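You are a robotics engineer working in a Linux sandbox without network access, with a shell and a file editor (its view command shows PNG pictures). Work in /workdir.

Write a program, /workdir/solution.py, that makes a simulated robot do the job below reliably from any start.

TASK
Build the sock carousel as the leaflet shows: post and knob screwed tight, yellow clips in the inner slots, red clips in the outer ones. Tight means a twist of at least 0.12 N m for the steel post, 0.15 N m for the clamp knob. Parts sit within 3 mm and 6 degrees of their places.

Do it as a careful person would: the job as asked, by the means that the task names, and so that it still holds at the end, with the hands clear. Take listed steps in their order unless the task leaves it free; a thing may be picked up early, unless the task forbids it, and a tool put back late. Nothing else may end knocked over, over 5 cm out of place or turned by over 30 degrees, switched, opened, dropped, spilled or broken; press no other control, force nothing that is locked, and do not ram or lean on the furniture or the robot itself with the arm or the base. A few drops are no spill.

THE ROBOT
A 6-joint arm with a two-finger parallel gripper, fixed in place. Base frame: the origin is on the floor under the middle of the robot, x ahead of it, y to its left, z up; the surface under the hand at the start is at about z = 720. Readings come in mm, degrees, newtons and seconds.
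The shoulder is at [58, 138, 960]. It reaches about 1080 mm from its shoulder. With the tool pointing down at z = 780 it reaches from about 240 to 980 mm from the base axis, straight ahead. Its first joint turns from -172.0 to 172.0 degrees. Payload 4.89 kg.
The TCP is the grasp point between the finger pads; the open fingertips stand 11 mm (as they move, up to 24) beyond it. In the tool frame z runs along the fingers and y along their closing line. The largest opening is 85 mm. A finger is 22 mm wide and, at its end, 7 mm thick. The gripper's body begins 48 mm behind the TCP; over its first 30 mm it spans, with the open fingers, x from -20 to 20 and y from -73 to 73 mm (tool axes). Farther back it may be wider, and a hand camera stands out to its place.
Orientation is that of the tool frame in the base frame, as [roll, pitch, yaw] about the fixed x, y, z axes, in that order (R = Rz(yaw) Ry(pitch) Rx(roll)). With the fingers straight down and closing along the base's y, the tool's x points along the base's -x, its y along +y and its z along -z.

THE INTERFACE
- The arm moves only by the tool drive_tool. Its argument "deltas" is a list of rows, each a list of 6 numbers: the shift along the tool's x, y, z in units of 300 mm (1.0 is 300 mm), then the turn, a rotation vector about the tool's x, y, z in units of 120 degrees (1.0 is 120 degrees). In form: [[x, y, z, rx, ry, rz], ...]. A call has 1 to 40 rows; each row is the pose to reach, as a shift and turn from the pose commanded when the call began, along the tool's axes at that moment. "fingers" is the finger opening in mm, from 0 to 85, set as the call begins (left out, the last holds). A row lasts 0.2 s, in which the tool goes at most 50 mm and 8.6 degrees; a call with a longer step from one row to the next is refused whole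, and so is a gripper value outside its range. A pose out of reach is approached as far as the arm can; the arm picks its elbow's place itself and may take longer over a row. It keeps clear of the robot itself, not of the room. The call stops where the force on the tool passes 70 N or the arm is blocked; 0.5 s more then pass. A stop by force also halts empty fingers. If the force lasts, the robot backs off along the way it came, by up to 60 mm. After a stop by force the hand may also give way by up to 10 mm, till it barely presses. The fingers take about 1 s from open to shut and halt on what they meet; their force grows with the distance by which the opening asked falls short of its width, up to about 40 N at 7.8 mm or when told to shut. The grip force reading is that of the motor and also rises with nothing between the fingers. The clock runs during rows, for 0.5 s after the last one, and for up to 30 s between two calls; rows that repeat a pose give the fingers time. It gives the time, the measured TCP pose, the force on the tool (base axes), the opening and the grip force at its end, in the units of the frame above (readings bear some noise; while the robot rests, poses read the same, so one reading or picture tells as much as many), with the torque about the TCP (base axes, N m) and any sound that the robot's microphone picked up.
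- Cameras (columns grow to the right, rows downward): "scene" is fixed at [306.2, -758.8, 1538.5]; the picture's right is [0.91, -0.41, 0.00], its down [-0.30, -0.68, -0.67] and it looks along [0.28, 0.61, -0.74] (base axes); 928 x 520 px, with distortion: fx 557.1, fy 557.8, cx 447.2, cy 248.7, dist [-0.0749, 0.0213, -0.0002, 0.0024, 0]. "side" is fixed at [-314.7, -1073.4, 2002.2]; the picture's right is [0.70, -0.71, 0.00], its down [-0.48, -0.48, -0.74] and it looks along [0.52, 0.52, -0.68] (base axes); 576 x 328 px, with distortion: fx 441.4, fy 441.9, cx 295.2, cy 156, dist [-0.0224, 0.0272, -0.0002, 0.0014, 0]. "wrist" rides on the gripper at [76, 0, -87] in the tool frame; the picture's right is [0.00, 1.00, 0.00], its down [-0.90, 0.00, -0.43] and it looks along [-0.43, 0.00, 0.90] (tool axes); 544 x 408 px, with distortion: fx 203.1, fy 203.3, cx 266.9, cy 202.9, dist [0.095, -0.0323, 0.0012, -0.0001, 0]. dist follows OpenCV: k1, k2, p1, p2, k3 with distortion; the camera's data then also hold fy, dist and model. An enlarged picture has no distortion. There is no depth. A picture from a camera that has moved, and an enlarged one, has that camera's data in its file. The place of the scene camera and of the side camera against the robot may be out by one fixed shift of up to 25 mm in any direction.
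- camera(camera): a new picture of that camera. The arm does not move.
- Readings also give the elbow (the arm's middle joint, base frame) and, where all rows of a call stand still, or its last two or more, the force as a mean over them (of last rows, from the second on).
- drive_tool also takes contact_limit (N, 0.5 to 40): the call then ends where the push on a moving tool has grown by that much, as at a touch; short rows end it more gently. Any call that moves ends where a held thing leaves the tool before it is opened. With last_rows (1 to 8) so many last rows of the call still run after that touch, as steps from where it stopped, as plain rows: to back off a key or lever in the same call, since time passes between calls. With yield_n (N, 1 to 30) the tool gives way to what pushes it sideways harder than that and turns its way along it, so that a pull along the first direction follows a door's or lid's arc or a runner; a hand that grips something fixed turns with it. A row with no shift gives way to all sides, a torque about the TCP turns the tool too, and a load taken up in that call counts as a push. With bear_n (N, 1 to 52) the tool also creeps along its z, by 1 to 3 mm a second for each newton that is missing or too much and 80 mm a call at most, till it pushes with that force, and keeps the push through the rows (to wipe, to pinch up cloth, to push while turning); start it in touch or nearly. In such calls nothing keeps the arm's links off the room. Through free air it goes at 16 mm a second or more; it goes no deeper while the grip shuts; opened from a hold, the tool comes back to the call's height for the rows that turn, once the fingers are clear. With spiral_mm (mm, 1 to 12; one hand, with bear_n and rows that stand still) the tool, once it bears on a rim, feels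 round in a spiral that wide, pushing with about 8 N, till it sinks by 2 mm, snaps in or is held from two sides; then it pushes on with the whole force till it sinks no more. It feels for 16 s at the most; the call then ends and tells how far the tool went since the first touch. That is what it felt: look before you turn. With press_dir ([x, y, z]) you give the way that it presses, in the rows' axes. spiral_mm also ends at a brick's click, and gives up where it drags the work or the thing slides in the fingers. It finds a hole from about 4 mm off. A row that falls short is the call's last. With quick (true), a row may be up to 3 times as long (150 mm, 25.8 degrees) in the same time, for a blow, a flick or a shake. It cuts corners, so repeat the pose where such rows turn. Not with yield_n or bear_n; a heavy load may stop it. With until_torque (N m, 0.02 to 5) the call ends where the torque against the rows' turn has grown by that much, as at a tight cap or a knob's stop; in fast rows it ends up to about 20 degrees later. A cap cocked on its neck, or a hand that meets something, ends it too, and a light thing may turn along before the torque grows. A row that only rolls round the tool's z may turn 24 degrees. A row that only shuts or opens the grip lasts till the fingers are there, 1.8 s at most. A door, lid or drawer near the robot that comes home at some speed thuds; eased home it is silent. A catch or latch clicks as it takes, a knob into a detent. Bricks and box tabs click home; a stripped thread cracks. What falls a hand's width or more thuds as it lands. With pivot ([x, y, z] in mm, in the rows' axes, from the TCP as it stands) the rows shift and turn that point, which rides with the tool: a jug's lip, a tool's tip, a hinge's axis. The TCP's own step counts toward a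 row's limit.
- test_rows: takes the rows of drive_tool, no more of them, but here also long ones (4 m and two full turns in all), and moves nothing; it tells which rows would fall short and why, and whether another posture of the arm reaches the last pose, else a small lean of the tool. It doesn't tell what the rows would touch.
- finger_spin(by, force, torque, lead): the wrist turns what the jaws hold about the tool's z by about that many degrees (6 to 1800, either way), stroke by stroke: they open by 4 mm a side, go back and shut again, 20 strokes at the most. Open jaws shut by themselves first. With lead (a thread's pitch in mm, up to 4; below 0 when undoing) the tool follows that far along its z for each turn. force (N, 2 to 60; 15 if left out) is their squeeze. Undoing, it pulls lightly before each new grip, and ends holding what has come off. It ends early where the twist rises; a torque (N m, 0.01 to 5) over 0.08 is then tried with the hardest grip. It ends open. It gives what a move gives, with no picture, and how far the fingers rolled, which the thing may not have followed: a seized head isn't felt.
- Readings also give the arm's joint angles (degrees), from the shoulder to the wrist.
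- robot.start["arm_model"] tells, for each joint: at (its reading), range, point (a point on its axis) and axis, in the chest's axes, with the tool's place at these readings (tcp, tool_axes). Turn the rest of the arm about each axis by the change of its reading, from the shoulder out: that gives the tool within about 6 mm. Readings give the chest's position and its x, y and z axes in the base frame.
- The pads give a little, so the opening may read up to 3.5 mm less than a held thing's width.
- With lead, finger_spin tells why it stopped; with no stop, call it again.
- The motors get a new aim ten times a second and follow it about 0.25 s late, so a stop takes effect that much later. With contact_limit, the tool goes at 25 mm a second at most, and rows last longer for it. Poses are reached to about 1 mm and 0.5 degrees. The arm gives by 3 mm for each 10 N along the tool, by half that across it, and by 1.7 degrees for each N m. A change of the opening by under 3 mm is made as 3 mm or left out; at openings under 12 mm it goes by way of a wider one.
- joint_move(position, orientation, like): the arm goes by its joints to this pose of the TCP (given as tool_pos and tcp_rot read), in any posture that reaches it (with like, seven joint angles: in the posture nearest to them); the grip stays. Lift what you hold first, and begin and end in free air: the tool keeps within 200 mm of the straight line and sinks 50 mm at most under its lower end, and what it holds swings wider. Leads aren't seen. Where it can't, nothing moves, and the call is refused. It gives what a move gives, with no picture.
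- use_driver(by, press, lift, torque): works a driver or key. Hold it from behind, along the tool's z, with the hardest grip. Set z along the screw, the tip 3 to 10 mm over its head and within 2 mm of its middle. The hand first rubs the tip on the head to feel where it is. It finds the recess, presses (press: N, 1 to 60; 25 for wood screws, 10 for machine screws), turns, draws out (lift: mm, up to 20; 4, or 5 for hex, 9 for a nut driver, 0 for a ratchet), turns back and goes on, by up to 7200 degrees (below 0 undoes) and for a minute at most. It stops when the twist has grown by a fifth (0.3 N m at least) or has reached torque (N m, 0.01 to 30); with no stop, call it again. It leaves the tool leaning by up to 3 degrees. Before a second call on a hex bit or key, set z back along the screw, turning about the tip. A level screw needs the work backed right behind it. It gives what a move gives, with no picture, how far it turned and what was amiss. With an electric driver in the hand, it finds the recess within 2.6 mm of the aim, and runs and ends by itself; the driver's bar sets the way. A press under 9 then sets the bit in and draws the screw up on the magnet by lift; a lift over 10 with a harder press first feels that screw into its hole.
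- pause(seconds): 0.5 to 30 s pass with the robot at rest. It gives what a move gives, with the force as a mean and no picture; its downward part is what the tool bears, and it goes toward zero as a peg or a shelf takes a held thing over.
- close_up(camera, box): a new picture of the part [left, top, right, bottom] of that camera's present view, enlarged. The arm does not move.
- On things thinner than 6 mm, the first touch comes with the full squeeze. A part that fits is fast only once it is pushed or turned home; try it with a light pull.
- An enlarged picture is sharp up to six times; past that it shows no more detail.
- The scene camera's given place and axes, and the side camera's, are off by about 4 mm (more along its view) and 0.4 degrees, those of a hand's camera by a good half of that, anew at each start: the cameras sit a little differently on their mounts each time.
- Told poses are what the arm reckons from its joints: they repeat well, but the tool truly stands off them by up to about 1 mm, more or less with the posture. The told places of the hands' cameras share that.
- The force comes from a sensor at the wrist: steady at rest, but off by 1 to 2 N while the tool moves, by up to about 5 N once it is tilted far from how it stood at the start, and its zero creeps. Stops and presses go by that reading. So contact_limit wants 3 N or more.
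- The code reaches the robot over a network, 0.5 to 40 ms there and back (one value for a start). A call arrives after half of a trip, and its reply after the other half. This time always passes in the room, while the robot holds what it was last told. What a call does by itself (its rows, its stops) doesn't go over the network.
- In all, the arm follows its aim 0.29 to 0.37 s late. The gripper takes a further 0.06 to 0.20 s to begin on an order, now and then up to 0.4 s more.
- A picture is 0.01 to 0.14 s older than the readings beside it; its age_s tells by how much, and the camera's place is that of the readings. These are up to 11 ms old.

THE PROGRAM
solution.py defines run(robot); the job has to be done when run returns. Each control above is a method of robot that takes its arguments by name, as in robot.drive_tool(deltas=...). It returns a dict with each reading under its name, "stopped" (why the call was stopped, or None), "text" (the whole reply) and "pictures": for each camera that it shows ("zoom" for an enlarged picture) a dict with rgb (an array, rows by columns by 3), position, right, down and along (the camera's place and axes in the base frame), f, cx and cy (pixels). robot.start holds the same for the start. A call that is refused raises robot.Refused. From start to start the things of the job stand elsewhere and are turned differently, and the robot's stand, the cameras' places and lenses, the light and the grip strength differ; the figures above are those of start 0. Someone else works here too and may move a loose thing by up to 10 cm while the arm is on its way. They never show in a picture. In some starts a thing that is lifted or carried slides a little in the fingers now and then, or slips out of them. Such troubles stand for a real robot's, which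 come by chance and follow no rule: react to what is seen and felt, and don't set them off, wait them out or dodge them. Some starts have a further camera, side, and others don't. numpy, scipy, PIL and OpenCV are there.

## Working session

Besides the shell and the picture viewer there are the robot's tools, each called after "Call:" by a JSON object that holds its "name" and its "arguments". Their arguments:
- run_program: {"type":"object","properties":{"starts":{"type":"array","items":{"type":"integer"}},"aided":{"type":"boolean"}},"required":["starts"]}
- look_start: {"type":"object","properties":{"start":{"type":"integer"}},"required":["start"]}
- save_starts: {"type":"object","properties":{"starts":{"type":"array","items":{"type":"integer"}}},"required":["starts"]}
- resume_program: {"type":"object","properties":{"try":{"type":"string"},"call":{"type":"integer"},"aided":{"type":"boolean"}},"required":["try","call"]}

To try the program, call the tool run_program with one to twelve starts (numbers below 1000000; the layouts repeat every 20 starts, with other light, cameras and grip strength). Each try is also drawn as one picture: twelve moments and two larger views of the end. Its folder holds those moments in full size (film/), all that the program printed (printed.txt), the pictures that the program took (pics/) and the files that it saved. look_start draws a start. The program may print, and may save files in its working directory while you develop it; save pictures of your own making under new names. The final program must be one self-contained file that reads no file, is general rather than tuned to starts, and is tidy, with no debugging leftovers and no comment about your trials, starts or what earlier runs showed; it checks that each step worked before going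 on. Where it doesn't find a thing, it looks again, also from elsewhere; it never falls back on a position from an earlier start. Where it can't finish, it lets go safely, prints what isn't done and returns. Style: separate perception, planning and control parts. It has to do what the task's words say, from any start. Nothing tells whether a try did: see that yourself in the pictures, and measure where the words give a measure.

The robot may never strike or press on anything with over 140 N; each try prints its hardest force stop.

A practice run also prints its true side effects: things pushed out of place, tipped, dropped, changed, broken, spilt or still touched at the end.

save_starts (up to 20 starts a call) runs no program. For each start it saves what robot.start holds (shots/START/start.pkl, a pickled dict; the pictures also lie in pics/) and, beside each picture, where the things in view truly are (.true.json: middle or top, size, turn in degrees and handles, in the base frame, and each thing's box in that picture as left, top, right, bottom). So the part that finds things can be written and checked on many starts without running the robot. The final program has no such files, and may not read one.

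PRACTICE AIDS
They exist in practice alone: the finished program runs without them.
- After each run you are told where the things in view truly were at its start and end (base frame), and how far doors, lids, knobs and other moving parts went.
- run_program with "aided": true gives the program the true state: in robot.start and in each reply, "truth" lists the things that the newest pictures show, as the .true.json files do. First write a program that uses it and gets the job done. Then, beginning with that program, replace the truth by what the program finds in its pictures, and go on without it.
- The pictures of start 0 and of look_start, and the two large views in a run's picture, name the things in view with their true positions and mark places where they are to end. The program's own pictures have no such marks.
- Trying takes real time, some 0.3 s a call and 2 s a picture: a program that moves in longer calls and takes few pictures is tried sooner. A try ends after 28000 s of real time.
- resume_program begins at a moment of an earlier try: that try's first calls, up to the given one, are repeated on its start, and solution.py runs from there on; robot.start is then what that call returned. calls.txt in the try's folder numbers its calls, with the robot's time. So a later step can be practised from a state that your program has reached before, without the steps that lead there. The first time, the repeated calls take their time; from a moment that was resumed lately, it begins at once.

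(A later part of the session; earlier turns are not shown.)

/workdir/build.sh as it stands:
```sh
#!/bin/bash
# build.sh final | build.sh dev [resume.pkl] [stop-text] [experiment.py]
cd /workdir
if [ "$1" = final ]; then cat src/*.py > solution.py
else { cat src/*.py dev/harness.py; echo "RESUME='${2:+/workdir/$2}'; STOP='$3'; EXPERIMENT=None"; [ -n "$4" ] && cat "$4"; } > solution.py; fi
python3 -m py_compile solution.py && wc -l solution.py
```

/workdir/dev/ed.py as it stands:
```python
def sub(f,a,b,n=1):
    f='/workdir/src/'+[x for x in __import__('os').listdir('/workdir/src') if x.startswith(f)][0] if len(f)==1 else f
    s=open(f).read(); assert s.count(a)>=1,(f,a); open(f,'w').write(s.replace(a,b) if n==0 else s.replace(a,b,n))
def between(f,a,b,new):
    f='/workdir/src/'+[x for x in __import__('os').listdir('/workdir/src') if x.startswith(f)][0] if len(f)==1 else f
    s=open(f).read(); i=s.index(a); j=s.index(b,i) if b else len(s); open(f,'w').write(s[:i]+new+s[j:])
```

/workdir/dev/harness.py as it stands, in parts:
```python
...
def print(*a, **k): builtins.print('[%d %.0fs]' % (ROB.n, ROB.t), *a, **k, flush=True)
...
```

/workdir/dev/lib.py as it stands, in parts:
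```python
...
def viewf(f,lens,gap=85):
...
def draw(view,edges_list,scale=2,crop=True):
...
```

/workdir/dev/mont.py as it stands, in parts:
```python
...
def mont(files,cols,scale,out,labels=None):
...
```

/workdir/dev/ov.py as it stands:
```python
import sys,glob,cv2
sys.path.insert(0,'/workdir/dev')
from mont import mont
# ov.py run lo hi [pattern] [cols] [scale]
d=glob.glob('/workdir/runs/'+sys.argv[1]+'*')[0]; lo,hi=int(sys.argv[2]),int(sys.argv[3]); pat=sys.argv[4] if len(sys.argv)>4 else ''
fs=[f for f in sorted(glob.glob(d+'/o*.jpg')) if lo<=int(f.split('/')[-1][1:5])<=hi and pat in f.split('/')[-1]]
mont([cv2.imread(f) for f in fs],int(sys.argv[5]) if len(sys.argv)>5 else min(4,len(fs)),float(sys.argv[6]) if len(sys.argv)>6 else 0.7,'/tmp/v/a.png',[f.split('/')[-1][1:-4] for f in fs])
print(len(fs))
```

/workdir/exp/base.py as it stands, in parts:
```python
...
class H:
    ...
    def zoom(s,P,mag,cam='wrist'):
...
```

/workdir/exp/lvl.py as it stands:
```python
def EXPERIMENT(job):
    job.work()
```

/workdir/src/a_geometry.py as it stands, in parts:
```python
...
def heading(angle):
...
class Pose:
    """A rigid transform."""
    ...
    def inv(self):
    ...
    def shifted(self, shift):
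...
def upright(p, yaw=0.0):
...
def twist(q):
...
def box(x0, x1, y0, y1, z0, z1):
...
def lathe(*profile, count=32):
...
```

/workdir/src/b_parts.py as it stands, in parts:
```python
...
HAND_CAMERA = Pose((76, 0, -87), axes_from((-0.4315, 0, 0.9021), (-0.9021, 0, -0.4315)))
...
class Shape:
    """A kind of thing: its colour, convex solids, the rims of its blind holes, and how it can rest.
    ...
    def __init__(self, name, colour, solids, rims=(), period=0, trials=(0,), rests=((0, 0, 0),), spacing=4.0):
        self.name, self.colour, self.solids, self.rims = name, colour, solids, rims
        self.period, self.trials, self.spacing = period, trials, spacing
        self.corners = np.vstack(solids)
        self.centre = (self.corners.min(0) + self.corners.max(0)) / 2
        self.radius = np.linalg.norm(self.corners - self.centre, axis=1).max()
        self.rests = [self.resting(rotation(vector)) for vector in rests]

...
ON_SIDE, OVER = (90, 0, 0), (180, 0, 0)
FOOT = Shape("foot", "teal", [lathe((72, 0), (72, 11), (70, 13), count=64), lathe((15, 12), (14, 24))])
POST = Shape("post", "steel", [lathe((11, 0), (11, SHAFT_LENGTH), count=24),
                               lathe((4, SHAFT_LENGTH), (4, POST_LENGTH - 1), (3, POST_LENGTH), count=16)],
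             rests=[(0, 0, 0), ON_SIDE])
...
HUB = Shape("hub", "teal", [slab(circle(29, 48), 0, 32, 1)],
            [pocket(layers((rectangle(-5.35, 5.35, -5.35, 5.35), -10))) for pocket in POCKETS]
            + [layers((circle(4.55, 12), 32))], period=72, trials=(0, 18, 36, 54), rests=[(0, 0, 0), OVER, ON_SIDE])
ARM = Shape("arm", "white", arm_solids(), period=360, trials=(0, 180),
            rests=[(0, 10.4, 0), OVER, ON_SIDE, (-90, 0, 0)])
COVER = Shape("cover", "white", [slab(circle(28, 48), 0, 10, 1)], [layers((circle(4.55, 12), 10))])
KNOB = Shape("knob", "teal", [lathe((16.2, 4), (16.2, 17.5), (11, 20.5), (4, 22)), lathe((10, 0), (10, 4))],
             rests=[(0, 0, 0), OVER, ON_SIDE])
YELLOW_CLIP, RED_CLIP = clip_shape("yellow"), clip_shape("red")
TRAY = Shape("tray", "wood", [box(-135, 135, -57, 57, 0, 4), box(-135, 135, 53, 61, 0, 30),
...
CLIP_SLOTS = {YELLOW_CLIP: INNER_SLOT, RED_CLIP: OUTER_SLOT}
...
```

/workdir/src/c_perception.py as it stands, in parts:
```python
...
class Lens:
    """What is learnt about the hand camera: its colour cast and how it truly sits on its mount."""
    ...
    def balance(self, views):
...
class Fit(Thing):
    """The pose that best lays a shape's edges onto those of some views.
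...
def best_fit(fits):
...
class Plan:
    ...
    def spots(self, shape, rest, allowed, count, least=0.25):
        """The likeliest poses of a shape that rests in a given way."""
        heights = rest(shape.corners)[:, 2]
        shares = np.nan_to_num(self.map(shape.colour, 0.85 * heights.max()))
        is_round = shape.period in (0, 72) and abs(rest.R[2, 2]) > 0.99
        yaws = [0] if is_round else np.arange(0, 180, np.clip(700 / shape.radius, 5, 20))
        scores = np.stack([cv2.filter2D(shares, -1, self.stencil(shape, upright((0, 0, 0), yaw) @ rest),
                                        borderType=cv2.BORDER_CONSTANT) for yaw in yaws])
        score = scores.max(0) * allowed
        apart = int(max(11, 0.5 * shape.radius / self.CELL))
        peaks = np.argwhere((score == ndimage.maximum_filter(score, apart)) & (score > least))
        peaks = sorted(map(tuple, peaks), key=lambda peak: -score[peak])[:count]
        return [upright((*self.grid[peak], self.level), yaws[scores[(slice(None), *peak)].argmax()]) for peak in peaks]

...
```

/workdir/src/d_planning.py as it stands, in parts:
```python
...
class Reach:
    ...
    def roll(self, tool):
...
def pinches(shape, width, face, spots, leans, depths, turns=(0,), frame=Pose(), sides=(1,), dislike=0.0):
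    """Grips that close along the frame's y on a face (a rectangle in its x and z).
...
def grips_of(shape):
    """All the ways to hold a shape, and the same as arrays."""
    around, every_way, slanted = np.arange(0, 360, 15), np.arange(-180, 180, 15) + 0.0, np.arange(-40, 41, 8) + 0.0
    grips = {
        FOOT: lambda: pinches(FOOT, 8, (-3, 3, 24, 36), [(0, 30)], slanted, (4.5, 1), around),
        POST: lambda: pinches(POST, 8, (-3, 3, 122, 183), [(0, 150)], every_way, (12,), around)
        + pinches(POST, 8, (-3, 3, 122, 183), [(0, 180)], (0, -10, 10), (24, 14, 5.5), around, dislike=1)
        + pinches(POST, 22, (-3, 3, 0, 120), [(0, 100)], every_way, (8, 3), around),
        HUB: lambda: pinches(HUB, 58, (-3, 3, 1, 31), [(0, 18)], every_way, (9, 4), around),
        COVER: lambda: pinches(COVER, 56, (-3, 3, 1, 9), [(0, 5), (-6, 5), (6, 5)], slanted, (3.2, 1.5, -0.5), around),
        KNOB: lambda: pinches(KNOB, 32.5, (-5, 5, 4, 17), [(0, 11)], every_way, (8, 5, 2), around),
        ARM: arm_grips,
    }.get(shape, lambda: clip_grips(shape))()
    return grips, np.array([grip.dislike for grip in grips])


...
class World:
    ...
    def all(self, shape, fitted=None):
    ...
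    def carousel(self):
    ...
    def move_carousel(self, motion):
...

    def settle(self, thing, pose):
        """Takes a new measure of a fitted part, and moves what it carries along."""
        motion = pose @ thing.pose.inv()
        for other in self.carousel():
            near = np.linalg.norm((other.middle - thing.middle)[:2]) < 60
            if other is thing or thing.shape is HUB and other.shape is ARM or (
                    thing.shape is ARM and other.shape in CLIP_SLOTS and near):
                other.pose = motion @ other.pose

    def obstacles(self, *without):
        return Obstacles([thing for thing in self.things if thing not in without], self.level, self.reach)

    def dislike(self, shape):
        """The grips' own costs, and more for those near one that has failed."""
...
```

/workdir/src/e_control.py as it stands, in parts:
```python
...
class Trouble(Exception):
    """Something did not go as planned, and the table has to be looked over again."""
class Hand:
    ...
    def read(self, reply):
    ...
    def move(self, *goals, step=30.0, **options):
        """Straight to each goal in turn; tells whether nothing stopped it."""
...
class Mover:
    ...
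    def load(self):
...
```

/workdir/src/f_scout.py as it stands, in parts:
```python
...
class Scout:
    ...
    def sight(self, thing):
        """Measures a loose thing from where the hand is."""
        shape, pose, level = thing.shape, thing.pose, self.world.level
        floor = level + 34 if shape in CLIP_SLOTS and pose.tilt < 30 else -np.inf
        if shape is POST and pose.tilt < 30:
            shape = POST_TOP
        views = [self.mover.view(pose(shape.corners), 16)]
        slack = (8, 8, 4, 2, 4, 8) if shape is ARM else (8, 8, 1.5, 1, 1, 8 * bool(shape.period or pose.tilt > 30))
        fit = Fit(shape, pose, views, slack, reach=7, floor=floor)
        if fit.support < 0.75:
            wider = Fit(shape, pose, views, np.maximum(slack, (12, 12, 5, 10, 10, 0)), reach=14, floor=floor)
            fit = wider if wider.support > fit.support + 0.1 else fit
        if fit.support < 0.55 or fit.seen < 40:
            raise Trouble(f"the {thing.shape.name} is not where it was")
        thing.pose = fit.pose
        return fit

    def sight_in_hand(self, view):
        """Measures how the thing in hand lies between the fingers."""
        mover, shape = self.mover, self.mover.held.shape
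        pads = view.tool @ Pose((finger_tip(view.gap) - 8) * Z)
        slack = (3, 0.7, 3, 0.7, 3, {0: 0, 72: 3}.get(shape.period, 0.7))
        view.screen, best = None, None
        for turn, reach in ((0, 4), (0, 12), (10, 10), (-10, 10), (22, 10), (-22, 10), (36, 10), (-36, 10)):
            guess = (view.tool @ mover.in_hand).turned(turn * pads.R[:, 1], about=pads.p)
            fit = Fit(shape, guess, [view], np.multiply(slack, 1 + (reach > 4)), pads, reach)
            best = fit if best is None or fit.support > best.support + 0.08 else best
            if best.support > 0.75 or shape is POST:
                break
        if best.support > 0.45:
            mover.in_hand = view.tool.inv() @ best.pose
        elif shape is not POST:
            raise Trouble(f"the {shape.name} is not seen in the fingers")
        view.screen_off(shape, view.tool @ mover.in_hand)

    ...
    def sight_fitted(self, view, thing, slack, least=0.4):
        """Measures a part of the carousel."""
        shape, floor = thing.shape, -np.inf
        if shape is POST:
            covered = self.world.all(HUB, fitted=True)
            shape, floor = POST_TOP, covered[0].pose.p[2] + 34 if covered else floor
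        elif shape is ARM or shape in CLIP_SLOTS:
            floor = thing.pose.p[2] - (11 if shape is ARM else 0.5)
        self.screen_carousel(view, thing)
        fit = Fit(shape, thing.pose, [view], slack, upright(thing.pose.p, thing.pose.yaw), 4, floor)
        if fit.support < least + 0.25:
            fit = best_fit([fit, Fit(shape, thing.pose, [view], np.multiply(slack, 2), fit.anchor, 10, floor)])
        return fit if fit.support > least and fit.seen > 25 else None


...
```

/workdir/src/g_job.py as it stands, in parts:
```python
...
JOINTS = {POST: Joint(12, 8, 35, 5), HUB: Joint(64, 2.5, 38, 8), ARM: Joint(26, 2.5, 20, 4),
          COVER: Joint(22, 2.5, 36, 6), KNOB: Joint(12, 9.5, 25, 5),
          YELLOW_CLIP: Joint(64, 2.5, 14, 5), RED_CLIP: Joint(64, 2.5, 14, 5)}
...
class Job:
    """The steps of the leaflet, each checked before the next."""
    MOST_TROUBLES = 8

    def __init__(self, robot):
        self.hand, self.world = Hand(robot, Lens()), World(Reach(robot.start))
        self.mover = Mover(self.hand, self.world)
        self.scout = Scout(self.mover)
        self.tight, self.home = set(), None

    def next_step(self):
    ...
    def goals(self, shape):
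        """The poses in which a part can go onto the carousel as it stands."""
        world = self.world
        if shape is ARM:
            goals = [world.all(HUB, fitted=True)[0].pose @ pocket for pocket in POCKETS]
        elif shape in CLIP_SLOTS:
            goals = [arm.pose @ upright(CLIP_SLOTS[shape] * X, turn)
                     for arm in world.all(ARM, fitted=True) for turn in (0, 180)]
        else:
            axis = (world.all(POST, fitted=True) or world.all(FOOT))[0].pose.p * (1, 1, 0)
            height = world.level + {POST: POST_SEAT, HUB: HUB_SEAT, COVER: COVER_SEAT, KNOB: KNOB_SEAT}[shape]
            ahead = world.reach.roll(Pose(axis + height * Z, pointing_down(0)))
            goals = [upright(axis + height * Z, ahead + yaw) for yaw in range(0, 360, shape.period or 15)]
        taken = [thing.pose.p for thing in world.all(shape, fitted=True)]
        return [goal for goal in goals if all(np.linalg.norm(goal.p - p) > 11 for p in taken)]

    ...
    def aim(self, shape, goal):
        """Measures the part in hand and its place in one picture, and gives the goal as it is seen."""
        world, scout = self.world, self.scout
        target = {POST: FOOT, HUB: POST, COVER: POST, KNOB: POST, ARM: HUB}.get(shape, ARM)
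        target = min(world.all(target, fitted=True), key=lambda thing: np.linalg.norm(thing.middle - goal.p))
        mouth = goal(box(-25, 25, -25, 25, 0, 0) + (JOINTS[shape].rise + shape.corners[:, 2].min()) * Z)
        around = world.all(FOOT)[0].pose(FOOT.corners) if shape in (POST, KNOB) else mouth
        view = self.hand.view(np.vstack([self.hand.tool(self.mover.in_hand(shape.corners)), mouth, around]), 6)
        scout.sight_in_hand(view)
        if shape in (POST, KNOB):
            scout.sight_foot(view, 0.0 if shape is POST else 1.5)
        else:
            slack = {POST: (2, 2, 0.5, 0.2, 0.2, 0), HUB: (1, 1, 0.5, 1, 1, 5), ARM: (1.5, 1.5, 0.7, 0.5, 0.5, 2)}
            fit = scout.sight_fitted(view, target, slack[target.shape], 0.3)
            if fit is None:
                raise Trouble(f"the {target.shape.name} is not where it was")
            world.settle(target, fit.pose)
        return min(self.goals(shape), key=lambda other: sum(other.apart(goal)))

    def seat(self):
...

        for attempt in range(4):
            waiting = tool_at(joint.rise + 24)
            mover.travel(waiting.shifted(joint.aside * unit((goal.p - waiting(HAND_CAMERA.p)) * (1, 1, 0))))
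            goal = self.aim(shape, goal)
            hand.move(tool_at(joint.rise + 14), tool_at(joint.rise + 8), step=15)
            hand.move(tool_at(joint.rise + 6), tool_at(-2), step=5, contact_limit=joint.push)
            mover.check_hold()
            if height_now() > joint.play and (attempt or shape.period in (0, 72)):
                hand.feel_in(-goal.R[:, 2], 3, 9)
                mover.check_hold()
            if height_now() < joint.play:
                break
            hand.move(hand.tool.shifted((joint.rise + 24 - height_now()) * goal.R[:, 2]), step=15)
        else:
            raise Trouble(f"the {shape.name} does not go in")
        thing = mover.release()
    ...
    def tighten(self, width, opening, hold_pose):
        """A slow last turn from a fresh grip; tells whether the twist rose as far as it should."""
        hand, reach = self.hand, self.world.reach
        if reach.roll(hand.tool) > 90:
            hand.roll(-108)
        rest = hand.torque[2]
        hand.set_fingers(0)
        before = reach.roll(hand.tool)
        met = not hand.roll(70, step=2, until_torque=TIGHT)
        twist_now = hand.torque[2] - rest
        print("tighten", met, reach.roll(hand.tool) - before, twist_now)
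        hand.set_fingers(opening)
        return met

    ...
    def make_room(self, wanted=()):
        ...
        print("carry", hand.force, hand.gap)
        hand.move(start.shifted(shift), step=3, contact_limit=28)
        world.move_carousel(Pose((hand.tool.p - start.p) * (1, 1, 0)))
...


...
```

View /tmp/v/a.png

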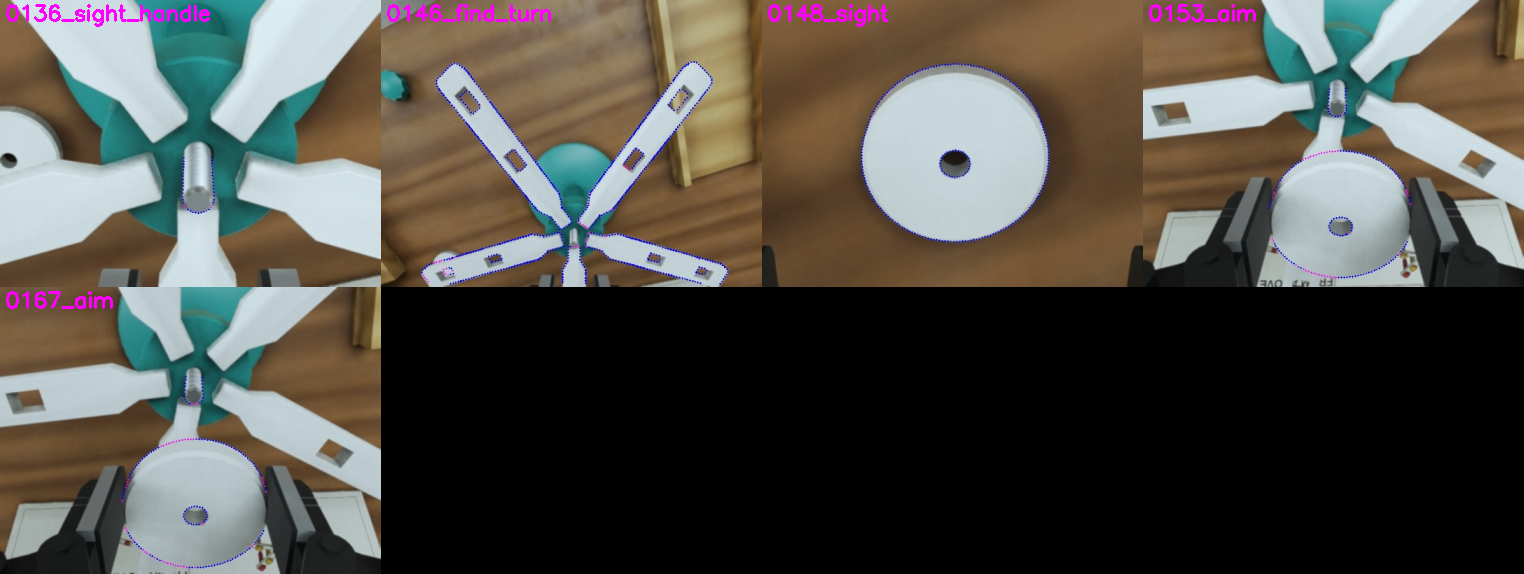

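```bash
cd /workdir && python3 - <<'E'
exec(open('dev/ed.py').read())
sub('f',"fit.seen > 25 else None","fit.seen > 12 else None")
sub('g',"hand.move(start.shifted(shift), step=3, contact_limit=28)","hand.move(start.shifted(shift - 10 * Z), step=3, contact_limit=12)")
between('g',"        target = {POST: FOOT","        return min(self.goals",'''        target = {POST: FOOT, HUB: POST, ARM: HUB, COVER: POST, KNOB: COVER}.get(shape, ARM)
        target = min(world.all(target, fitted=True), key=lambda thing: np.linalg.norm(thing.middle - goal.p))
        mouth = goal(box(-30, 30, -30, 30, 0, 0) + (JOINTS[shape].rise + shape.corners[:, 2].min()) * Z)
        around = target.pose(target.shape.corners) if shape in (POST, ARM, KNOB) else mouth
        view = self.hand.view(np.vstack([self.hand.tool(self.mover.in_hand(shape.corners)), mouth, around]), 6)
        scout.sight_in_hand(view)
        slack = {HUB: (1, 1, 0.5, 1, 1, 5), ARM: (1.5, 1.5, 0.7, 0.5, 0.5, 2)}.get(target.shape, (3, 3, 0.5, 0.2, 0.2, 0))
        fit = scout.sight_fitted(view, target, slack, 0.3)
        if fit is None:
            raise Trouble(f"the {target.shape.name} is not where it was")
        world.settle(target, fit.pose)
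''')
between('d','    def settle(self','    def obstacles(','''    def settle(self, thing, pose):
        """Takes a new measure of a fitted part, and moves along what must have gone with it."""
        shift = (pose(thing.shape.centre) - thing.middle) * (1, 1, 0)
        if thing.shape is not ARM and np.linalg.norm(shift) > 1.5:
            self.move_carousel(Pose(shift))
        motion = pose @ thing.pose.inv()
        carried = {HUB: (ARM,), ARM: CLIP_SLOTS}.get(thing.shape, ())
        for other in [other for other in self.carousel() if other.shape in carried
                      and (thing.shape is HUB or np.linalg.norm((other.middle - thing.middle)[:2]) < 60)]:
            other.pose = motion @ other.pose
        thing.pose = pose

''')
sub('g','''            axis = (world.all(POST, fitted=True) or world.all(FOOT))[0].pose.p * (1, 1, 0)
''','''            bearer = (world.all(POST, fitted=True) or world.all(FOOT))[0]
            axis = bearer.pose(bearer.shape.corners[:, 2].max() * Z) * (1, 1, 0)
''')
sub('g',"    MOST_TROUBLES = 8","    MOST_TROUBLES = 3")
sub('g','print("tighten", met, reach.roll(hand.tool) - before, twist_now)','print("tighten", met, reach.roll(hand.tool) - before, rest, hand.torque)')
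E
./build.sh dev runs/012_start17/ck0134.pkl "" exp/lvl.py; ls runs/012_start17/*.pkl | head -4
```

```text
1834 solution.py
runs/012_start17/ck0134.pkl
runs/012_start17/ck0153.pkl
runs/012_start17/ck0165.pkl
runs/012_start17/ck0167.pkl
```

Call:
{"name": "resume_program", "arguments": {"try": "011_start17", "call": 134}}

```text
start 17: the program ran to its end; ended at 388 s after 54 calls; force stops 0; side effects: none; picture: runs/013_start17/film.png
truly, at the start (base frame, mm): carousel foot middle [726.0, -104.0, 738.0], turned -177.0 degrees; pocketed hub middle [550.0, 63.0, 736.0], turned 63.0 degrees; white carousel arm middle [799.0, 68.0, 726.0], turned -49.0 degrees; white carousel arm middle [564.0, 271.0, 742.0], turned -92.0 degrees; white carousel arm middle [489.0, 257.0, 742.0], turned -88.0 degrees; white carousel arm middle [634.0, 314.0, 742.0], turned 106.0 degrees; white carousel arm middle [829.0, 286.0, 726.0], turned -149.0 degrees; round hub cover middle [757.0, -224.0, 725.0], turned 176.0 degrees; yellow sock clip middle [512.0, -323.0, 764.0], turned -91.0 degrees; yellow sock clip middle [562.0, -324.0, 764.0], turned -91.0 degrees; yellow sock clip middle [612.0, -325.0, 764.0], turned -91.0 degrees; yellow sock clip middle [662.0, -326.0, 764.0], turned -91.0 degrees; yellow sock clip middle [712.0, -328.0, 764.0], turned -91.0 degrees; red sock clip middle [573.0, -394.0, 764.0], turned -90.0 degrees; red sock clip middle [623.0, -393.0, 764.0], turned -90.0 degrees; red sock clip middle [673.0, -393.0, 764.0], turned -90.0 degrees
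truly, at the end (base frame, mm): carousel foot middle [705.0, 31.0, 738.0], turned -177.0 degrees; pocketed hub middle [705.0, 32.0, 880.0], turned 34.0 degrees; white carousel arm middle [788.0, 1.0, 887.0], turned -20.0 degrees; white carousel arm middle [760.0, 101.0, 887.0], turned 52.0 degrees; white carousel arm middle [620.0, 8.0, 887.0], turned -164.0 degrees; white carousel arm middle [656.0, 105.0, 887.0], turned 124.0 degrees; white carousel arm middle [702.0, -57.0, 887.0], turned -92.0 degrees; round hub cover middle [706.0, 31.0, 911.0], turned -167.0 degrees; yellow sock clip middle [512.0, -323.0, 764.0], turned -91.0 degrees; yellow sock clip middle [562.0, -324.0, 764.0], turned -91.0 degrees; yellow sock clip middle [612.0, -325.0, 764.0], turned -91.0 degrees; yellow sock clip middle [662.0, -326.0, 764.0], turned -91.0 degrees; yellow sock clip middle [712.0, -328.0, 764.0], turned -91.0 degrees; red sock clip middle [573.0, -394.0, 764.0], turned -90.0 degrees; red sock clip middle [623.0, -393.0, 764.0], turned -90.0 degrees; red sock clip middle [673.0, -393.0, 764.0], turned -90.0 degrees
[136 282s]    sight_handle post's top sup 0.88 n43 moved [ 0.39  0.01  0.01  0.02 -0.02  0.  ] tries 1
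[137 286s]    move err [ 0.03 -0.05  0.75] F [-0.2  0.3 -0.1] gap 21.6
[139 289s] carry [  0.1   0.6 -19.2] 7.3 0 [-20.94 134.23   0.  ]
[140 293s] carry [ -0.1   0.1 -19.5] 7.3
[141 295s]    stop: stopped in row 8: the force on the tool changed by as much as was asked; the commanded pose now lies on the ro
[141 295s]    move err [ 0.44  0.67 10.1 ] F [ -0.6   1.  -17.1] gap 7.3
[146 299s]    find_turn arms sup 0.98 n986 moved [ 0.35 -1.    0.32 -1.23 -0.78  0.4 ] tries 1
[146 299s]    route cover [ 756.8 -224.2  719.6] yaw 3.3 tilt 0.0 cost 1.6 at [-5.  3. 22.] lean 0/0 j6 -2/0 open 70  3.1s
[148 305s]    sight cover sup 0.98 n232 moved [-1.02 -0.25 -2.72 -0.07 -0.14  0.  ] tries 1
[149 309s]    move err [-0.13  0.07 -0.12] F [-0.4  0.4 -0.3] gap 70.4
[153 316s]    aim cover sup 0.82 n140 moved [ 0.74  0.02  0.61  0.11 -0.12 -0.  ] tries 1
[153 316s]    aim post's top sup 0.77 n21 moved [-0.42 -0.87 -0.01  0.01 -0.    0.  ] tries 1
[155 320s]    move err [0.4  0.15 1.89] F [-1.1  1.1  3.8] gap 55.7
[158 323s]    confirm cover sup 0.94 n200 moved [ 0.93 -0.2  -0.24 -0.4  -0.73 -0.  ] tries 1
[158 323s] done: fit the cover
[158 323s]    route knob [ 489.9 -145.4  719.8] yaw 0.6 tilt 0.0 cost 0.5 at [ 0.  0. 30.] lean 0/0 j6 -6/0 open 46.5  0.9s
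[160 327s]    sight knob sup 0.53 n144 moved [-1.44  1.06  1.12  0.37 -7.77  0.  ] tries 2
[160 327s] trouble (fit the knob): the knob is not where it was
[172 346s]    stock True {'leaflet': 1, 'tray': 1, 'rack': 2, 'stand': 1, 'knob': 1, 'yellow clip': 5, 'red clip': 5} 5.8s corr [-0.6  -1.97 -1.82] [-0.01 -0.13 -0.04]
[172 346s]    route knob [ 490.3 -144.9  717.7] yaw 2.5 tilt 0.0 cost 0.7 at [ 0.  0. 30.] lean 0/0 j6 7/0 open 46.5  1.0s
[174 357s]    sight knob sup 0.56 n145 moved [-1.86  1.42  3.85 -5.89 -4.1   0.  ] tries 2
[174 357s] trouble (fit the knob): the knob is not where it was
[186 376s]    stock True {'leaflet': 1, 'tray': 1, 'rack': 2, 'stand': 1, 'knob': 1, 'yellow clip': 5, 'red clip': 5} 6.0s corr [-0.6  -1.97 -1.82] [-0.01 -0.13 -0.04]
[186 376s]    route knob [ 490.5 -145.   717.7] yaw -1.4 tilt 0.0 cost 0.7 at [ 0.  0. 30.] lean 0/0 j6 -4/0 open 46.5  1.0s
[188 388s]    sight knob sup 0.55 n146 moved [-2.42  0.94  3.56 -1.12 -6.96 -0.  ] tries 2
[188 388s] trouble (fit the knob): the knob is not where it was
```

```bash
cd /workdir && python3 dev/ov.py 013 153 190 "" 3 1.0; ls runs/009_start17/pics runs/004_start17/pics | tr '\n' ' '
```

```text
5
runs/004_start17/pics: 000_scene.json 000_scene.png 000_side.json 000_side.png 000_wrist.json 000_wrist.png 034_zoom.json 034_zoom.png 036_zoom.json 036_zoom.png 039_zoom.json 039_zoom.png 041_zoom.json 041_zoom.png 044_zoom.json 044_zoom.png 046_zoom.json 046_zoom.png 049_zoom.json 049_zoom.png 051_zoom.json 051_zoom.png 054_zoom.json 054_zoom.png 056_zoom.json 056_zoom.png 058_zoom.json 058_zoom.png 061_zoom.json 061_zoom.png 063_zoom.json 063_zoom.png 066_zoom.json 066_zoom.png 068_zoom.json 068_zoom.png 070_zoom.json 070_zoom.png 073_zoom.json 073_zoom.png 075_zoom.json 075_zoom.png 077_zoom.json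 077_zoom.png 080_zoom.json 080_zoom.png 082_zoom.json 082_zoom.png 084_zoom.json 084_zoom.png 087_zoom.json 087_zoom.png 089_zoom.json 089_zoom.png 091_zoom.json 091_zoom.png 094_zoom.json 094_zoom.png 096_zoom.json 096_zoom.png 098_zoom.json 098_zoom.png 102_zoom.json 102_zoom.png 104_zoom.json 104_zoom.png 107_zoom.json 107_zoom.png 109_zoom.json 109_zoom.png 112_zoom.json 112_zoom.png 115_zoom.json 115_zoom.png  runs/009_start17/pics: 000_scene.json 000_scene.png 000_side.json 000_side.png 000_wrist.json 000_wrist.png 006_zoom.json 006_zoom.png 008_zoom.json 008_zoom.png 011_zoom.json 011_zoom.png 013_zoom.json 013_zoom.png 028_zoom.json 028_zoom.png 031_zoom.json 031_zoom.png 033_zoom.json 033_zoom.png 048_zoom.json 048_zoom.png 051_zoom.json 051_zoom.png 053_zoom.json 053_zoom.png 
```

View /tmp/v/a.png

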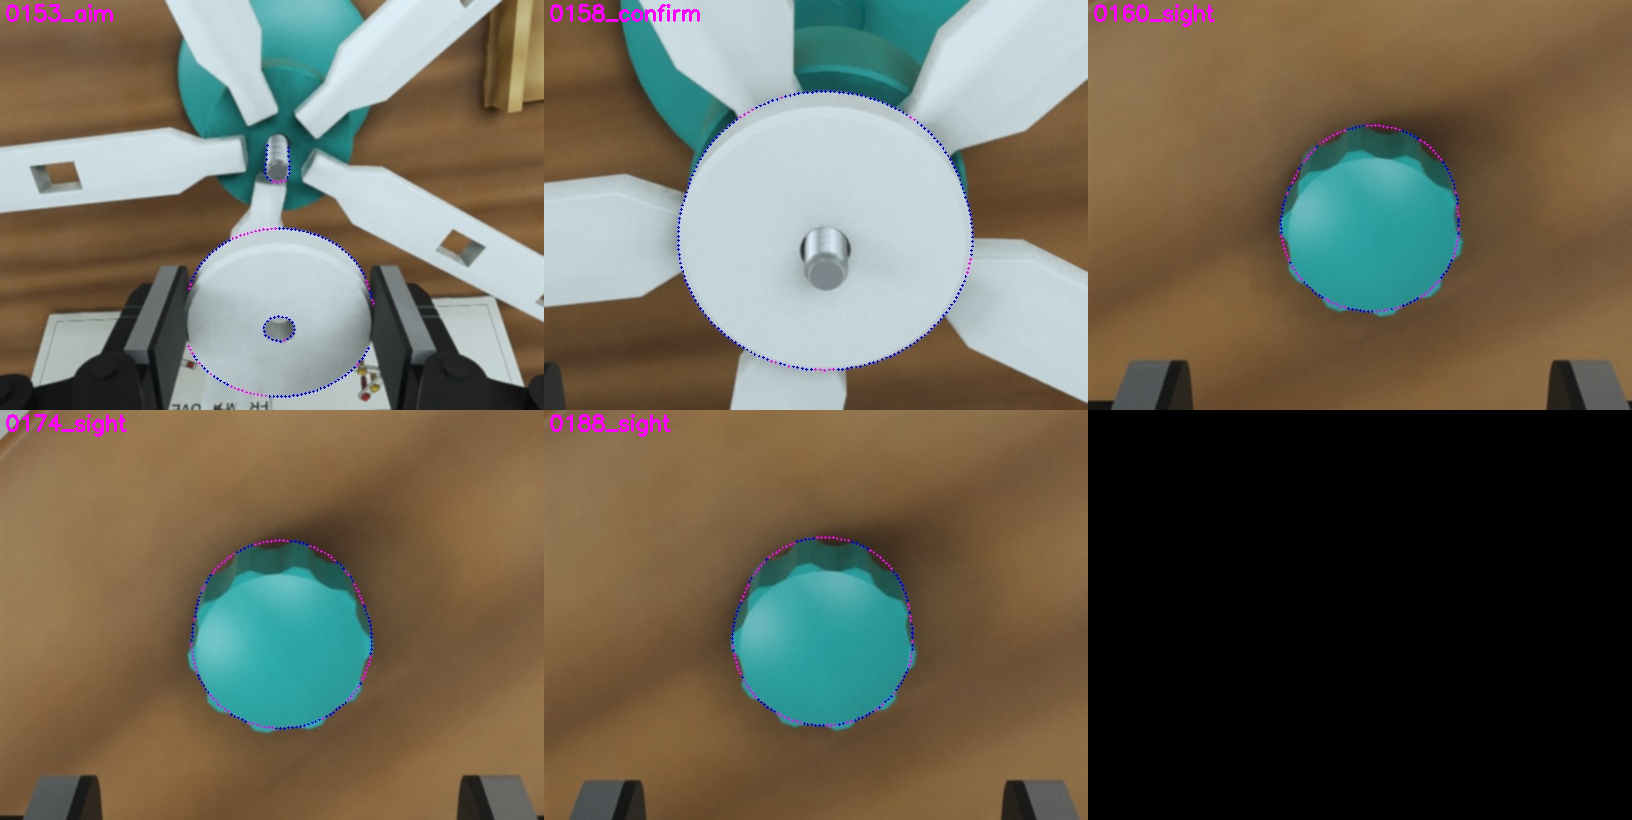

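```bash
cd /workdir && cat > /tmp/t1.py <<'E'
exec(open('/workdir/dev/lib.py').read())
lens=Lens(); lens.correction=twist(np.array([-0.6,-1.97,-1.82,-.01,-.13,-.04]))
lens.balance([viewf(f,lens) for f in sorted(glob.glob('/workdir/runs/010_start17/pics/*zoom.png'))[:6]])
fs=sorted(glob.glob('/workdir/runs/013_start17/pics/*zoom.png'))
vs=[viewf(f,lens) for f in fs if f[-12:-9] in('160','174','188')]
def knob(R,rho,Rl,z0,z1,zc):
    return Shape("knob","teal",[lathe((R,4),(R,zc),(11,20.5),(4,22)),lathe((10,0),(10,4))]+[lathe((rho,z0),(rho,z1),count=10)+(Rl-rho)*heading(a) for a in range(0,360,36)],period=36,trials=(0,18))
def ev(p):
    sh=knob(*p); out=[]
    for v in vs:
        f=best_fit([Fit(sh,upright((489,-144.5,717.3),t),[v],(8,8,.3,.1,.1,10),reach=4) for t in (0,18)]); out.append(f)
    return np.mean([ (np.minimum(abs(f.found[0].offset),2)*(f.found[0].weight>.1)+2*(f.found[0].weight<=.1)).mean() for f in out]),out
p=np.array([15.5,4,17,4,17,17.5]); b,out=ev(p)
for it in range(2):
  for i,d in enumerate((.25,1,.25,1,.7,.7)):
    for s in (1,-1):
        while True:
            q=p.copy(); q[i]+=s*d; c,o=ev(q)
            if c<b-.002: p,b,out=q,c,o
            else: break
print(p,b,[(f.support,f.pose.p,f.pose.yaw) for f in out])
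mont([draw(v,f.found,2) for v,f in zip(vs,out)],3,1,'/tmp/v/a.png')
E
python3 /tmp/t1.py
```

```text
[15.5  4.  17.   4.  17.  17.5] nan [(np.float64(0.0), array([ 489. , -144.5,  717.3]), 0.0)]/tmp/t1.py:12: RuntimeWarning: Mean of empty slice.
  return np.mean([ (np.minimum(abs(f.found[0].offset),2)*(f.found[0].weight>.1)+2*(f.found[0].weight<=.1)).mean() for f in out]),out
numpy/_core/_methods.py:144: RuntimeWarning: invalid value encountered in scalar divide
  ret = ret.dtype.type(ret / rcount)
```

```bash
cd /workdir && ls runs/013_start17/pics | grep png | tr '\n' ' '; tail -3 runs/013_start17/calls.txt
```

```text
167_zoom.png 169_zoom.png 179_zoom.png 180_zoom.png 182_zoom.png 188_zoom.png 193_zoom.png 196_zoom.png 198_zoom.png 200_zoom.png 202_zoom.png 204_zoom.png 206_zoom.png 209_zoom.png 211_zoom.png 213_zoom.png 216_zoom.png 218_zoom.png 220_zoom.png 222_zoom.png 224_zoom.png 227_zoom.png 186 376.2 s close_up
187 388.0 s drive_tool
188 388.0 s close_up
```

```bash
cd /workdir && cat >> dev/lib.py <<'E'
def picfile(run,call):
    d=glob.glob(f'/workdir/runs/{run}*')[0]
    calls=[int(l.split()[0]) for l in open(d+'/calls.txt') if 'close_up' in l]
    fs=sorted(glob.glob(d+'/pics/*zoom.png'),key=lambda f:int(f.split('/')[-1].split('_')[0]))
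    return dict(zip(calls[::-1],fs[::-1]))[call]
def viewc(run,call,lens,gap=85):
    v=viewf(picfile(run,call),lens,gap); v.tool=v.told@HAND_CAMERA.inv(); return v
SHAPES={k:v for k,v in list(globals().items()) if isinstance(v,Shape)}
class Un(pickle.Unpickler):
    def persistent_load(s,k): return None if k=='ROB' else globals()[k[4:]] if k.startswith('cls:') else SHAPES[k]
def ck(run,call=None):
    fs=sorted(glob.glob(glob.glob(f'/workdir/runs/{run}*')[0]+'/ck*.pkl'))
    fs=[f for f in fs if call is None or int(f[-8:-4])<=call]
    return Un(open(fs[-1],'rb')).load()
E
sed -i "s/^vs=.*/vs=[viewc('013',c,lens,46) for c in (160,174,188)]/" /tmp/t1.py; python3 /tmp/t1.py
```

```text
[15.75  4.   17.25  3.   17.   17.5 ] 0.600575340535021 [(np.float64(0.9269445032574704), array([ 490.77, -145.51,  717.37]), 17.505117839063665), (np.float64(0.9609991940273932), array([ 490.48, -145.59,  717.42]), 17.170333803172277), (np.float64(0.9572141320629343), array([ 490.54, -145.41,  717.29]), 17.26307554084789)]
```

View /tmp/v/a.png

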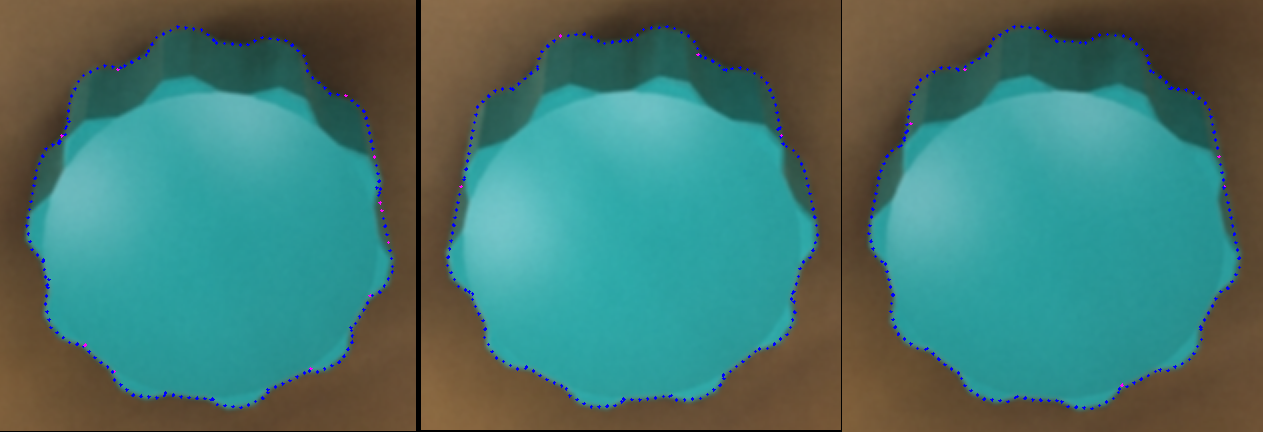

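```bash
cd /workdir && python3 - <<'E'
exec(open('dev/ed.py').read())
between('b','KNOB = Shape(','YELLOW_CLIP, RED','''KNOB = Shape("knob", "teal", [lathe((15.6, 4), (15.6, 17.5), (11, 20.5), (4, 22)), lathe((10, 0), (10, 4))]
             + [lathe((3.7, 3.5), (3.7, 17.2), count=10) + 13.5 * heading(36 * k) for k in range(10)],
             period=36, trials=(0, 18), rests=[(0, 0, 0), OVER, ON_SIDE])
''')
sub('b',"        self.period, self.trials, self.spacing = period, trials, spacing\n","        self.period, self.trials, self.spacing, self.is_round = period, trials, spacing, period < 90\n")
sub('c',"is_round = shape.period in (0, 72) and abs(rest.R[2, 2]) > 0.99\n        yaws = [0] if is_round else","standing = shape.is_round and abs(rest.R[2, 2]) > 0.99\n        yaws = [0] if standing else")
sub('g',"(attempt or shape.period in (0, 72))","(attempt or shape.is_round)")
sub('f',"{0: 0, 72: 3}.get(shape.period, 0.7)","4 * bool(shape.period) if shape.is_round else 0.7")
sub('d',"every_way, (8, 5, 2), around),","every_way, (8, 5, 2), range(0, 360, 36)),")
sub('d',"pinches(KNOB, 32.5,","pinches(KNOB, 33,")
sub('f',"        fit = Fit(shape, pose, views, slack, reach=7, floor=floor)\n","""        fit = best_fit([Fit(shape, pose @ upright((0, 0, 0), turn), views, slack, reach=7, floor=floor)
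                        for turn in (shape.trials if shape is KNOB else (0,))])
""")
E
./build.sh dev runs/013_start17/ck0158.pkl "red clip" exp/lvl.py
```

```text
1836 solution.py
```

Call:
{"name": "resume_program", "arguments": {"try": "013_start17", "call": 158}}

```text
start 17: the program ran to its end; ended at 558 s after 117 calls; force stops 0; side effects: none; picture: runs/014_start17/film.png
truly, at the start (base frame, mm): carousel foot middle [726.0, -104.0, 738.0], turned -177.0 degrees; pocketed hub middle [550.0, 63.0, 736.0], turned 63.0 degrees; white carousel arm middle [799.0, 68.0, 726.0], turned -49.0 degrees; white carousel arm middle [564.0, 271.0, 742.0], turned -92.0 degrees; white carousel arm middle [489.0, 257.0, 742.0], turned -88.0 degrees; white carousel arm middle [634.0, 314.0, 742.0], turned 106.0 degrees; white carousel arm middle [829.0, 286.0, 726.0], turned -149.0 degrees; round hub cover middle [757.0, -224.0, 725.0], turned 176.0 degrees; yellow sock clip middle [512.0, -323.0, 764.0], turned -91.0 degrees; yellow sock clip middle [562.0, -324.0, 764.0], turned -91.0 degrees; yellow sock clip middle [612.0, -325.0, 764.0], turned -91.0 degrees; yellow sock clip middle [662.0, -326.0, 764.0], turned -91.0 degrees; yellow sock clip middle [712.0, -328.0, 764.0], turned -91.0 degrees; red sock clip middle [573.0, -394.0, 764.0], turned -90.0 degrees; red sock clip middle [623.0, -393.0, 764.0], turned -90.0 degrees; red sock clip middle [673.0, -393.0, 764.0], turned -90.0 degrees
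truly, at the end (base frame, mm): carousel foot middle [705.0, 31.0, 738.0], turned -177.0 degrees; pocketed hub middle [705.0, 32.0, 880.0], turned 34.0 degrees; white carousel arm middle [788.0, 1.0, 888.0], turned -20.0 degrees; white carousel arm middle [759.0, 102.0, 888.0], turned 52.0 degrees; white carousel arm middle [620.0, 8.0, 888.0], turned -164.0 degrees; white carousel arm middle [656.0, 105.0, 888.0], turned 124.0 degrees; white carousel arm middle [702.0, -56.0, 888.0], turned -92.0 degrees; round hub cover middle [706.0, 31.0, 911.0], turned -168.0 degrees; yellow sock clip middle [702.0, -53.0, 880.0], turned -92.0 degrees; yellow sock clip middle [757.0, 98.0, 880.0], turned 52.0 degrees; yellow sock clip middle [657.0, 101.0, 880.0], turned -56.0 degrees; yellow sock clip middle [623.0, 8.0, 880.0], turned 16.0 degrees; yellow sock clip middle [784.0, 2.0, 880.0], turned -20.0 degrees; red sock clip middle [573.0, -394.0, 764.0], turned -90.0 degrees; red sock clip middle [623.0, -393.0, 764.0], turned -90.0 degrees; red sock clip middle [673.0, -393.0, 764.0], turned -90.0 degrees
1.2 at [ 0.  0. 26.] lean 0/1 j6 47/54 open 32  0.1s
[236 481s]    sight yellow clip sup 0.94 n121 moved [-0.72  0.19 -2.87  0.07 -0.15 -1.06] tries 1
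[237 485s]    move err [0.44 0.51 0.59] F [-0.2  0.6 -0.6] gap 32.8
[241 493s]    aim yellow clip sup 0.88 n80 moved [-0.85 -0.72  1.81 -0.19 -1.51  0.1 ] tries 1
[241 493s]    aim arm sup 0.99 n275 moved [-0.5  -0.16  0.07 -0.03 -0.19  0.12] tries 1
[243 499s]    move err [-0.25 -0.27  0.54] F [0.4 0.1 0.5] gap 18.0
[246 501s]    confirm yellow clip sup 0.96 n88 moved [-0.39 -0.05 -2.53 -1.04 -0.02  0.57] tries 1
[246 501s] done: fit the yellow clip
[246 501s]    route yellow clip [ 561.2 -324.2  790. ] yaw 89.2 tilt 0.0 cost 1.2 at [ 0.  0. 26.] lean 0/2 j6 45/-55 open 32  0.1s
[248 505s]    sight yellow clip sup 0.97 n117 moved [-0.57  0.3  -3.71 -0.1  -0.14 -0.18] tries 1
[249 509s]    move err [-0.16  0.61  0.75] F [-0.1  0.9 -0.7] gap 32.8
[253 518s]    aim yellow clip sup 0.85 n85 moved [-1.59  0.95  2.08 -0.62 -0.01 -0.23] tries 1
[253 518s]    aim arm sup 0.99 n263 moved [-0.14  0.84  0.34 -0.06 -0.44  0.18] tries 1
[255 524s]    move err [ 0.06  0.62 -0.03] F [1.6 2.6 0.2] gap 18.0
[258 526s]    confirm yellow clip sup 0.96 n87 moved [ 0.16 -0.15 -2.45  1.04  0.19  0.1 ] tries 1
[258 526s] done: fit the yellow clip
[258 526s]    route yellow clip [ 511.3 -322.8  789.3] yaw 90.1 tilt 0.1 cost 1.4 at [ 0.  0. 26.] lean 0/4 j6 40/74 open 32  0.1s
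[260 531s]    sight yellow clip sup 0.98 n118 moved [-1.1   0.33 -3.74 -0.03 -0.25 -1.27] tries 1
[261 535s]    move err [ 0.4  -0.04  0.09] F [-0.1  0.2 -0.7] gap 32.8
[265 541s]    aim yellow clip sup 0.81 n80 moved [-0.88 -0.6   0.39 -0.54 -0.56  0.04] tries 1
[265 541s]    aim arm sup 0.99 n216 moved [-1.01  0.1   1.12  0.06 -0.76  0.61] tries 1
[267 546s]    stop: stopped in row 16: the force on the tool changed by as much as was asked; the commanded pose now lies on the r
[267 546s]    move err [ 0.31 -0.55 13.57] F [ 0.1 -0.4 -1.2] gap 18.0
[270 550s]    aim yellow clip sup 0.85 n80 moved [-0.14 -0.04  0.01 -0.14 -0.42  0.01] tries 1
[270 550s]    aim arm sup 0.99 n230 moved [-0.57  0.16  0.65  0.   -0.65 -0.08] tries 1
[272 555s]    stop: stopped in row 17: the force on the tool changed by as much as was asked; the commanded pose now lies on the r
[272 555s]    move err [ 0.42 -1.08  2.54] F [ 0.3 -0.4  0.1] gap 18.0
[275 558s]    confirm yellow clip sup 0.95 n88 moved [-0.74  0.12 -2.72 -0.59  0.08  0.49] tries 1
[275 558s] done: fit the yellow clip
```

```bash
cd /workdir && head -42 runs/014_start17/printed.txt | cut -c1-200; python3 dev/ov.py 014 158 234 "" 5 0.65
```

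```text
[158 323s]    route knob [ 489.9 -145.4  719.8] yaw 0.6 tilt 0.0 cost 0.4 at [ 0.  0. 29.] lean 0/0 j6 -0/0 open 47  1.0s
[160 327s]    sight knob sup 0.95 n172 moved [ 0.16  0.41 -0.85  0.2   0.02 16.63] tries 2
[160 327s]    route knob [ 490.1 -144.9  719. ] yaw 17.3 tilt 0.1 cost 0.5 at [ 0.  0. 29.] lean 0/0 j6 -17/0 open 47  0.4s
[162 329s]    sight knob sup 0.93 n181 moved [ 0.06 -0.01 -0.21  0.21  0.01 17.87] tries 2
[162 329s]    route knob [ 490.1 -144.9  718.7] yaw 53.1 tilt 0.3 cost 0.5 at [ 0.  0. 29.] lean 0/0 j6 -17/0 open 47  0.4s
[164 331s]    sight knob sup 0.92 n181 moved [ 0.05  0.13 -0.23  0.15 -0.03  0.28] tries 2
[165 335s]    move err [ 0.18 -0.28  0.61] F [-0.3  0.7 -0.2] gap 47.3
[169 341s]    aim knob sup 0.89 n111 moved [ 0.46 -0.27  1.01  0.04 -0.63  0.64] tries 1
[169 341s]    aim cover sup 0.95 n138 moved [ 0.65 -0.37 -0.23  0.   -0.   -0.  ] tries 1
[171 344s]    stop: stopped in row 6: the force on the tool changed by as much as was asked; the commanded pose now lies on the ro
[171 344s]    move err [ 0.07 -0.01 10.12] F [-0.3  0.3  0.2] gap 34.1
[174 346s]    confirm knob sup 0.82 n180 moved [ 0.44 -0.58  0.    0.5  -0.14  0.25] tries 1
[174 346s] done: fit the knob
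[176 354s]    move err [ 0.43 -0.35  0.56] F [-0.2  0.7 -0.3] gap 41.6
[178 359s] stroke 0 323.4238635344983 [-0.06  0.04  0.05] [ 0.4  1.  -0.3] [704.8  30.8 948.3] 6.99682820495309
[182 370s] stroke 1 324.3426666617959 [-0.03  0.04  0.04] [ 0.8  0.9 -0.7] [704.7  30.7 947.1] 5.870638390155136
[186 381s] stroke 2 324.36882399489957 [-0.04 -0.06  0.04] [-0.2  0.8  2. ] [704.7  30.7 946.2] 4.744357751283928
[190 391s] stroke 3 324.34359256864946 [-0.06 -0.01  0.05] [-0.1  0.8 -1.2] [704.8  30.7 944.8] 3.6181647215316843
[194 401s] stroke 4 324.87000042870545 [-0.02 -0.05  0.03] [0.1 0.4 1.8] [704.6  30.7 943.9] 2.4901438867098022
[198 411s] stroke 5 323.8229365945045 [-0.09 -0.02  0.03] [-0.2  1.1 -0.9] [704.4  30.6 942.4] 1.365758690201119
[202 421s]    stop: stopped in row 13: the torque grew by the amount asked; the commanded pose is now the measured one
[202 421s] stroke 6 250.0982392216597 [-0.01  0.06 -0.13] [0.8 0.6 1. ] [704.9  30.6 942.1] 0.49736202623705594
[205 427s]    stop: stopped in row 9: the torque grew by the amount asked; the commanded pose is now the measured one
[205 427s] tighten True 14.00146107798895 0.01 [-0.11 -0.06 -0.19]
[210 431s]    find_turn arms sup 0.91 n913 moved [ 0.32  0.32  0.05  0.   -0.45 -0.25] tries 1
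[210 431s] done: screw the knob tight
[210 431s]    route yellow clip [ 711.7 -327.3  789.7] yaw 84.9 tilt 0.0 cost 1.2 at [ 0.  0. 26.] lean 0/2 j6 58/10 open 32  0.2s
[212 434s]    sight yellow clip sup 0.96 n108 moved [-1.14  0.74 -3.76 -0.06 -0.09  4.11] tries 1
[213 438s]    move err [-0.05  0.07 -0.31] F [-0.4  0.5 -0.5] gap 32.3
[217 445s]    aim yellow clip sup 0.84 n83 moved [-0.38 -0.15  0.78 -0.6   0.28 -0.03] tries 1
[217 445s]    aim arm sup 0.98 n263 moved [-1.52  1.03  1.44  0.01 -0.86  0.22] tries 1
[219 451s]    move err [0.63 0.28 1.45] F [0.8 0.2 1.9] gap 18.0
[222 453s]    confirm yellow clip sup 0.96 n88 moved [ 0.01 -0.31 -1.89  0.09  0.1   0.23] tries 1
[222 453s] done: fit the yellow clip
[222 453s]    route yellow clip [ 660.7 -326.   789.2] yaw -90.0 tilt 0.0 cost 1.2 at [ 0.  0. 26.] lean 0/1 j6 50/-29 open 32  0.2s
[224 456s]    sight yellow clip sup 0.97 n119 moved [ 1.22  0.14 -3.19  0.1   0.17 -1.02] tries 1
[225 460s]    move err [0.63 0.15 0.14] F [-0.2  0.3 -0.8] gap 32.8
[229 469s]    aim yellow clip sup 0.94 n82 moved [ 0.18  0.38  0.83  0.18 -0.04 -0.09] tries 1
[229 469s]    aim arm sup 0.99 n277 moved [-0.77 -0.8   0.49  0.05 -0.48  0.29] tries 1
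[231 474s]    stop: stopped in row 17: the force on the tool changed by as much as was asked; the commanded pose now lies on the r
[231 474s]    move err [ 0.24 -0.29  0.9 ] F [ 0.2  0.9 -0.4] gap 18.0
[234 477s]    confirm yellow clip sup 0.97 n88 moved [-0.06  0.03 -2.53 -0.24 -0.03  0.01] tries 1
12
```

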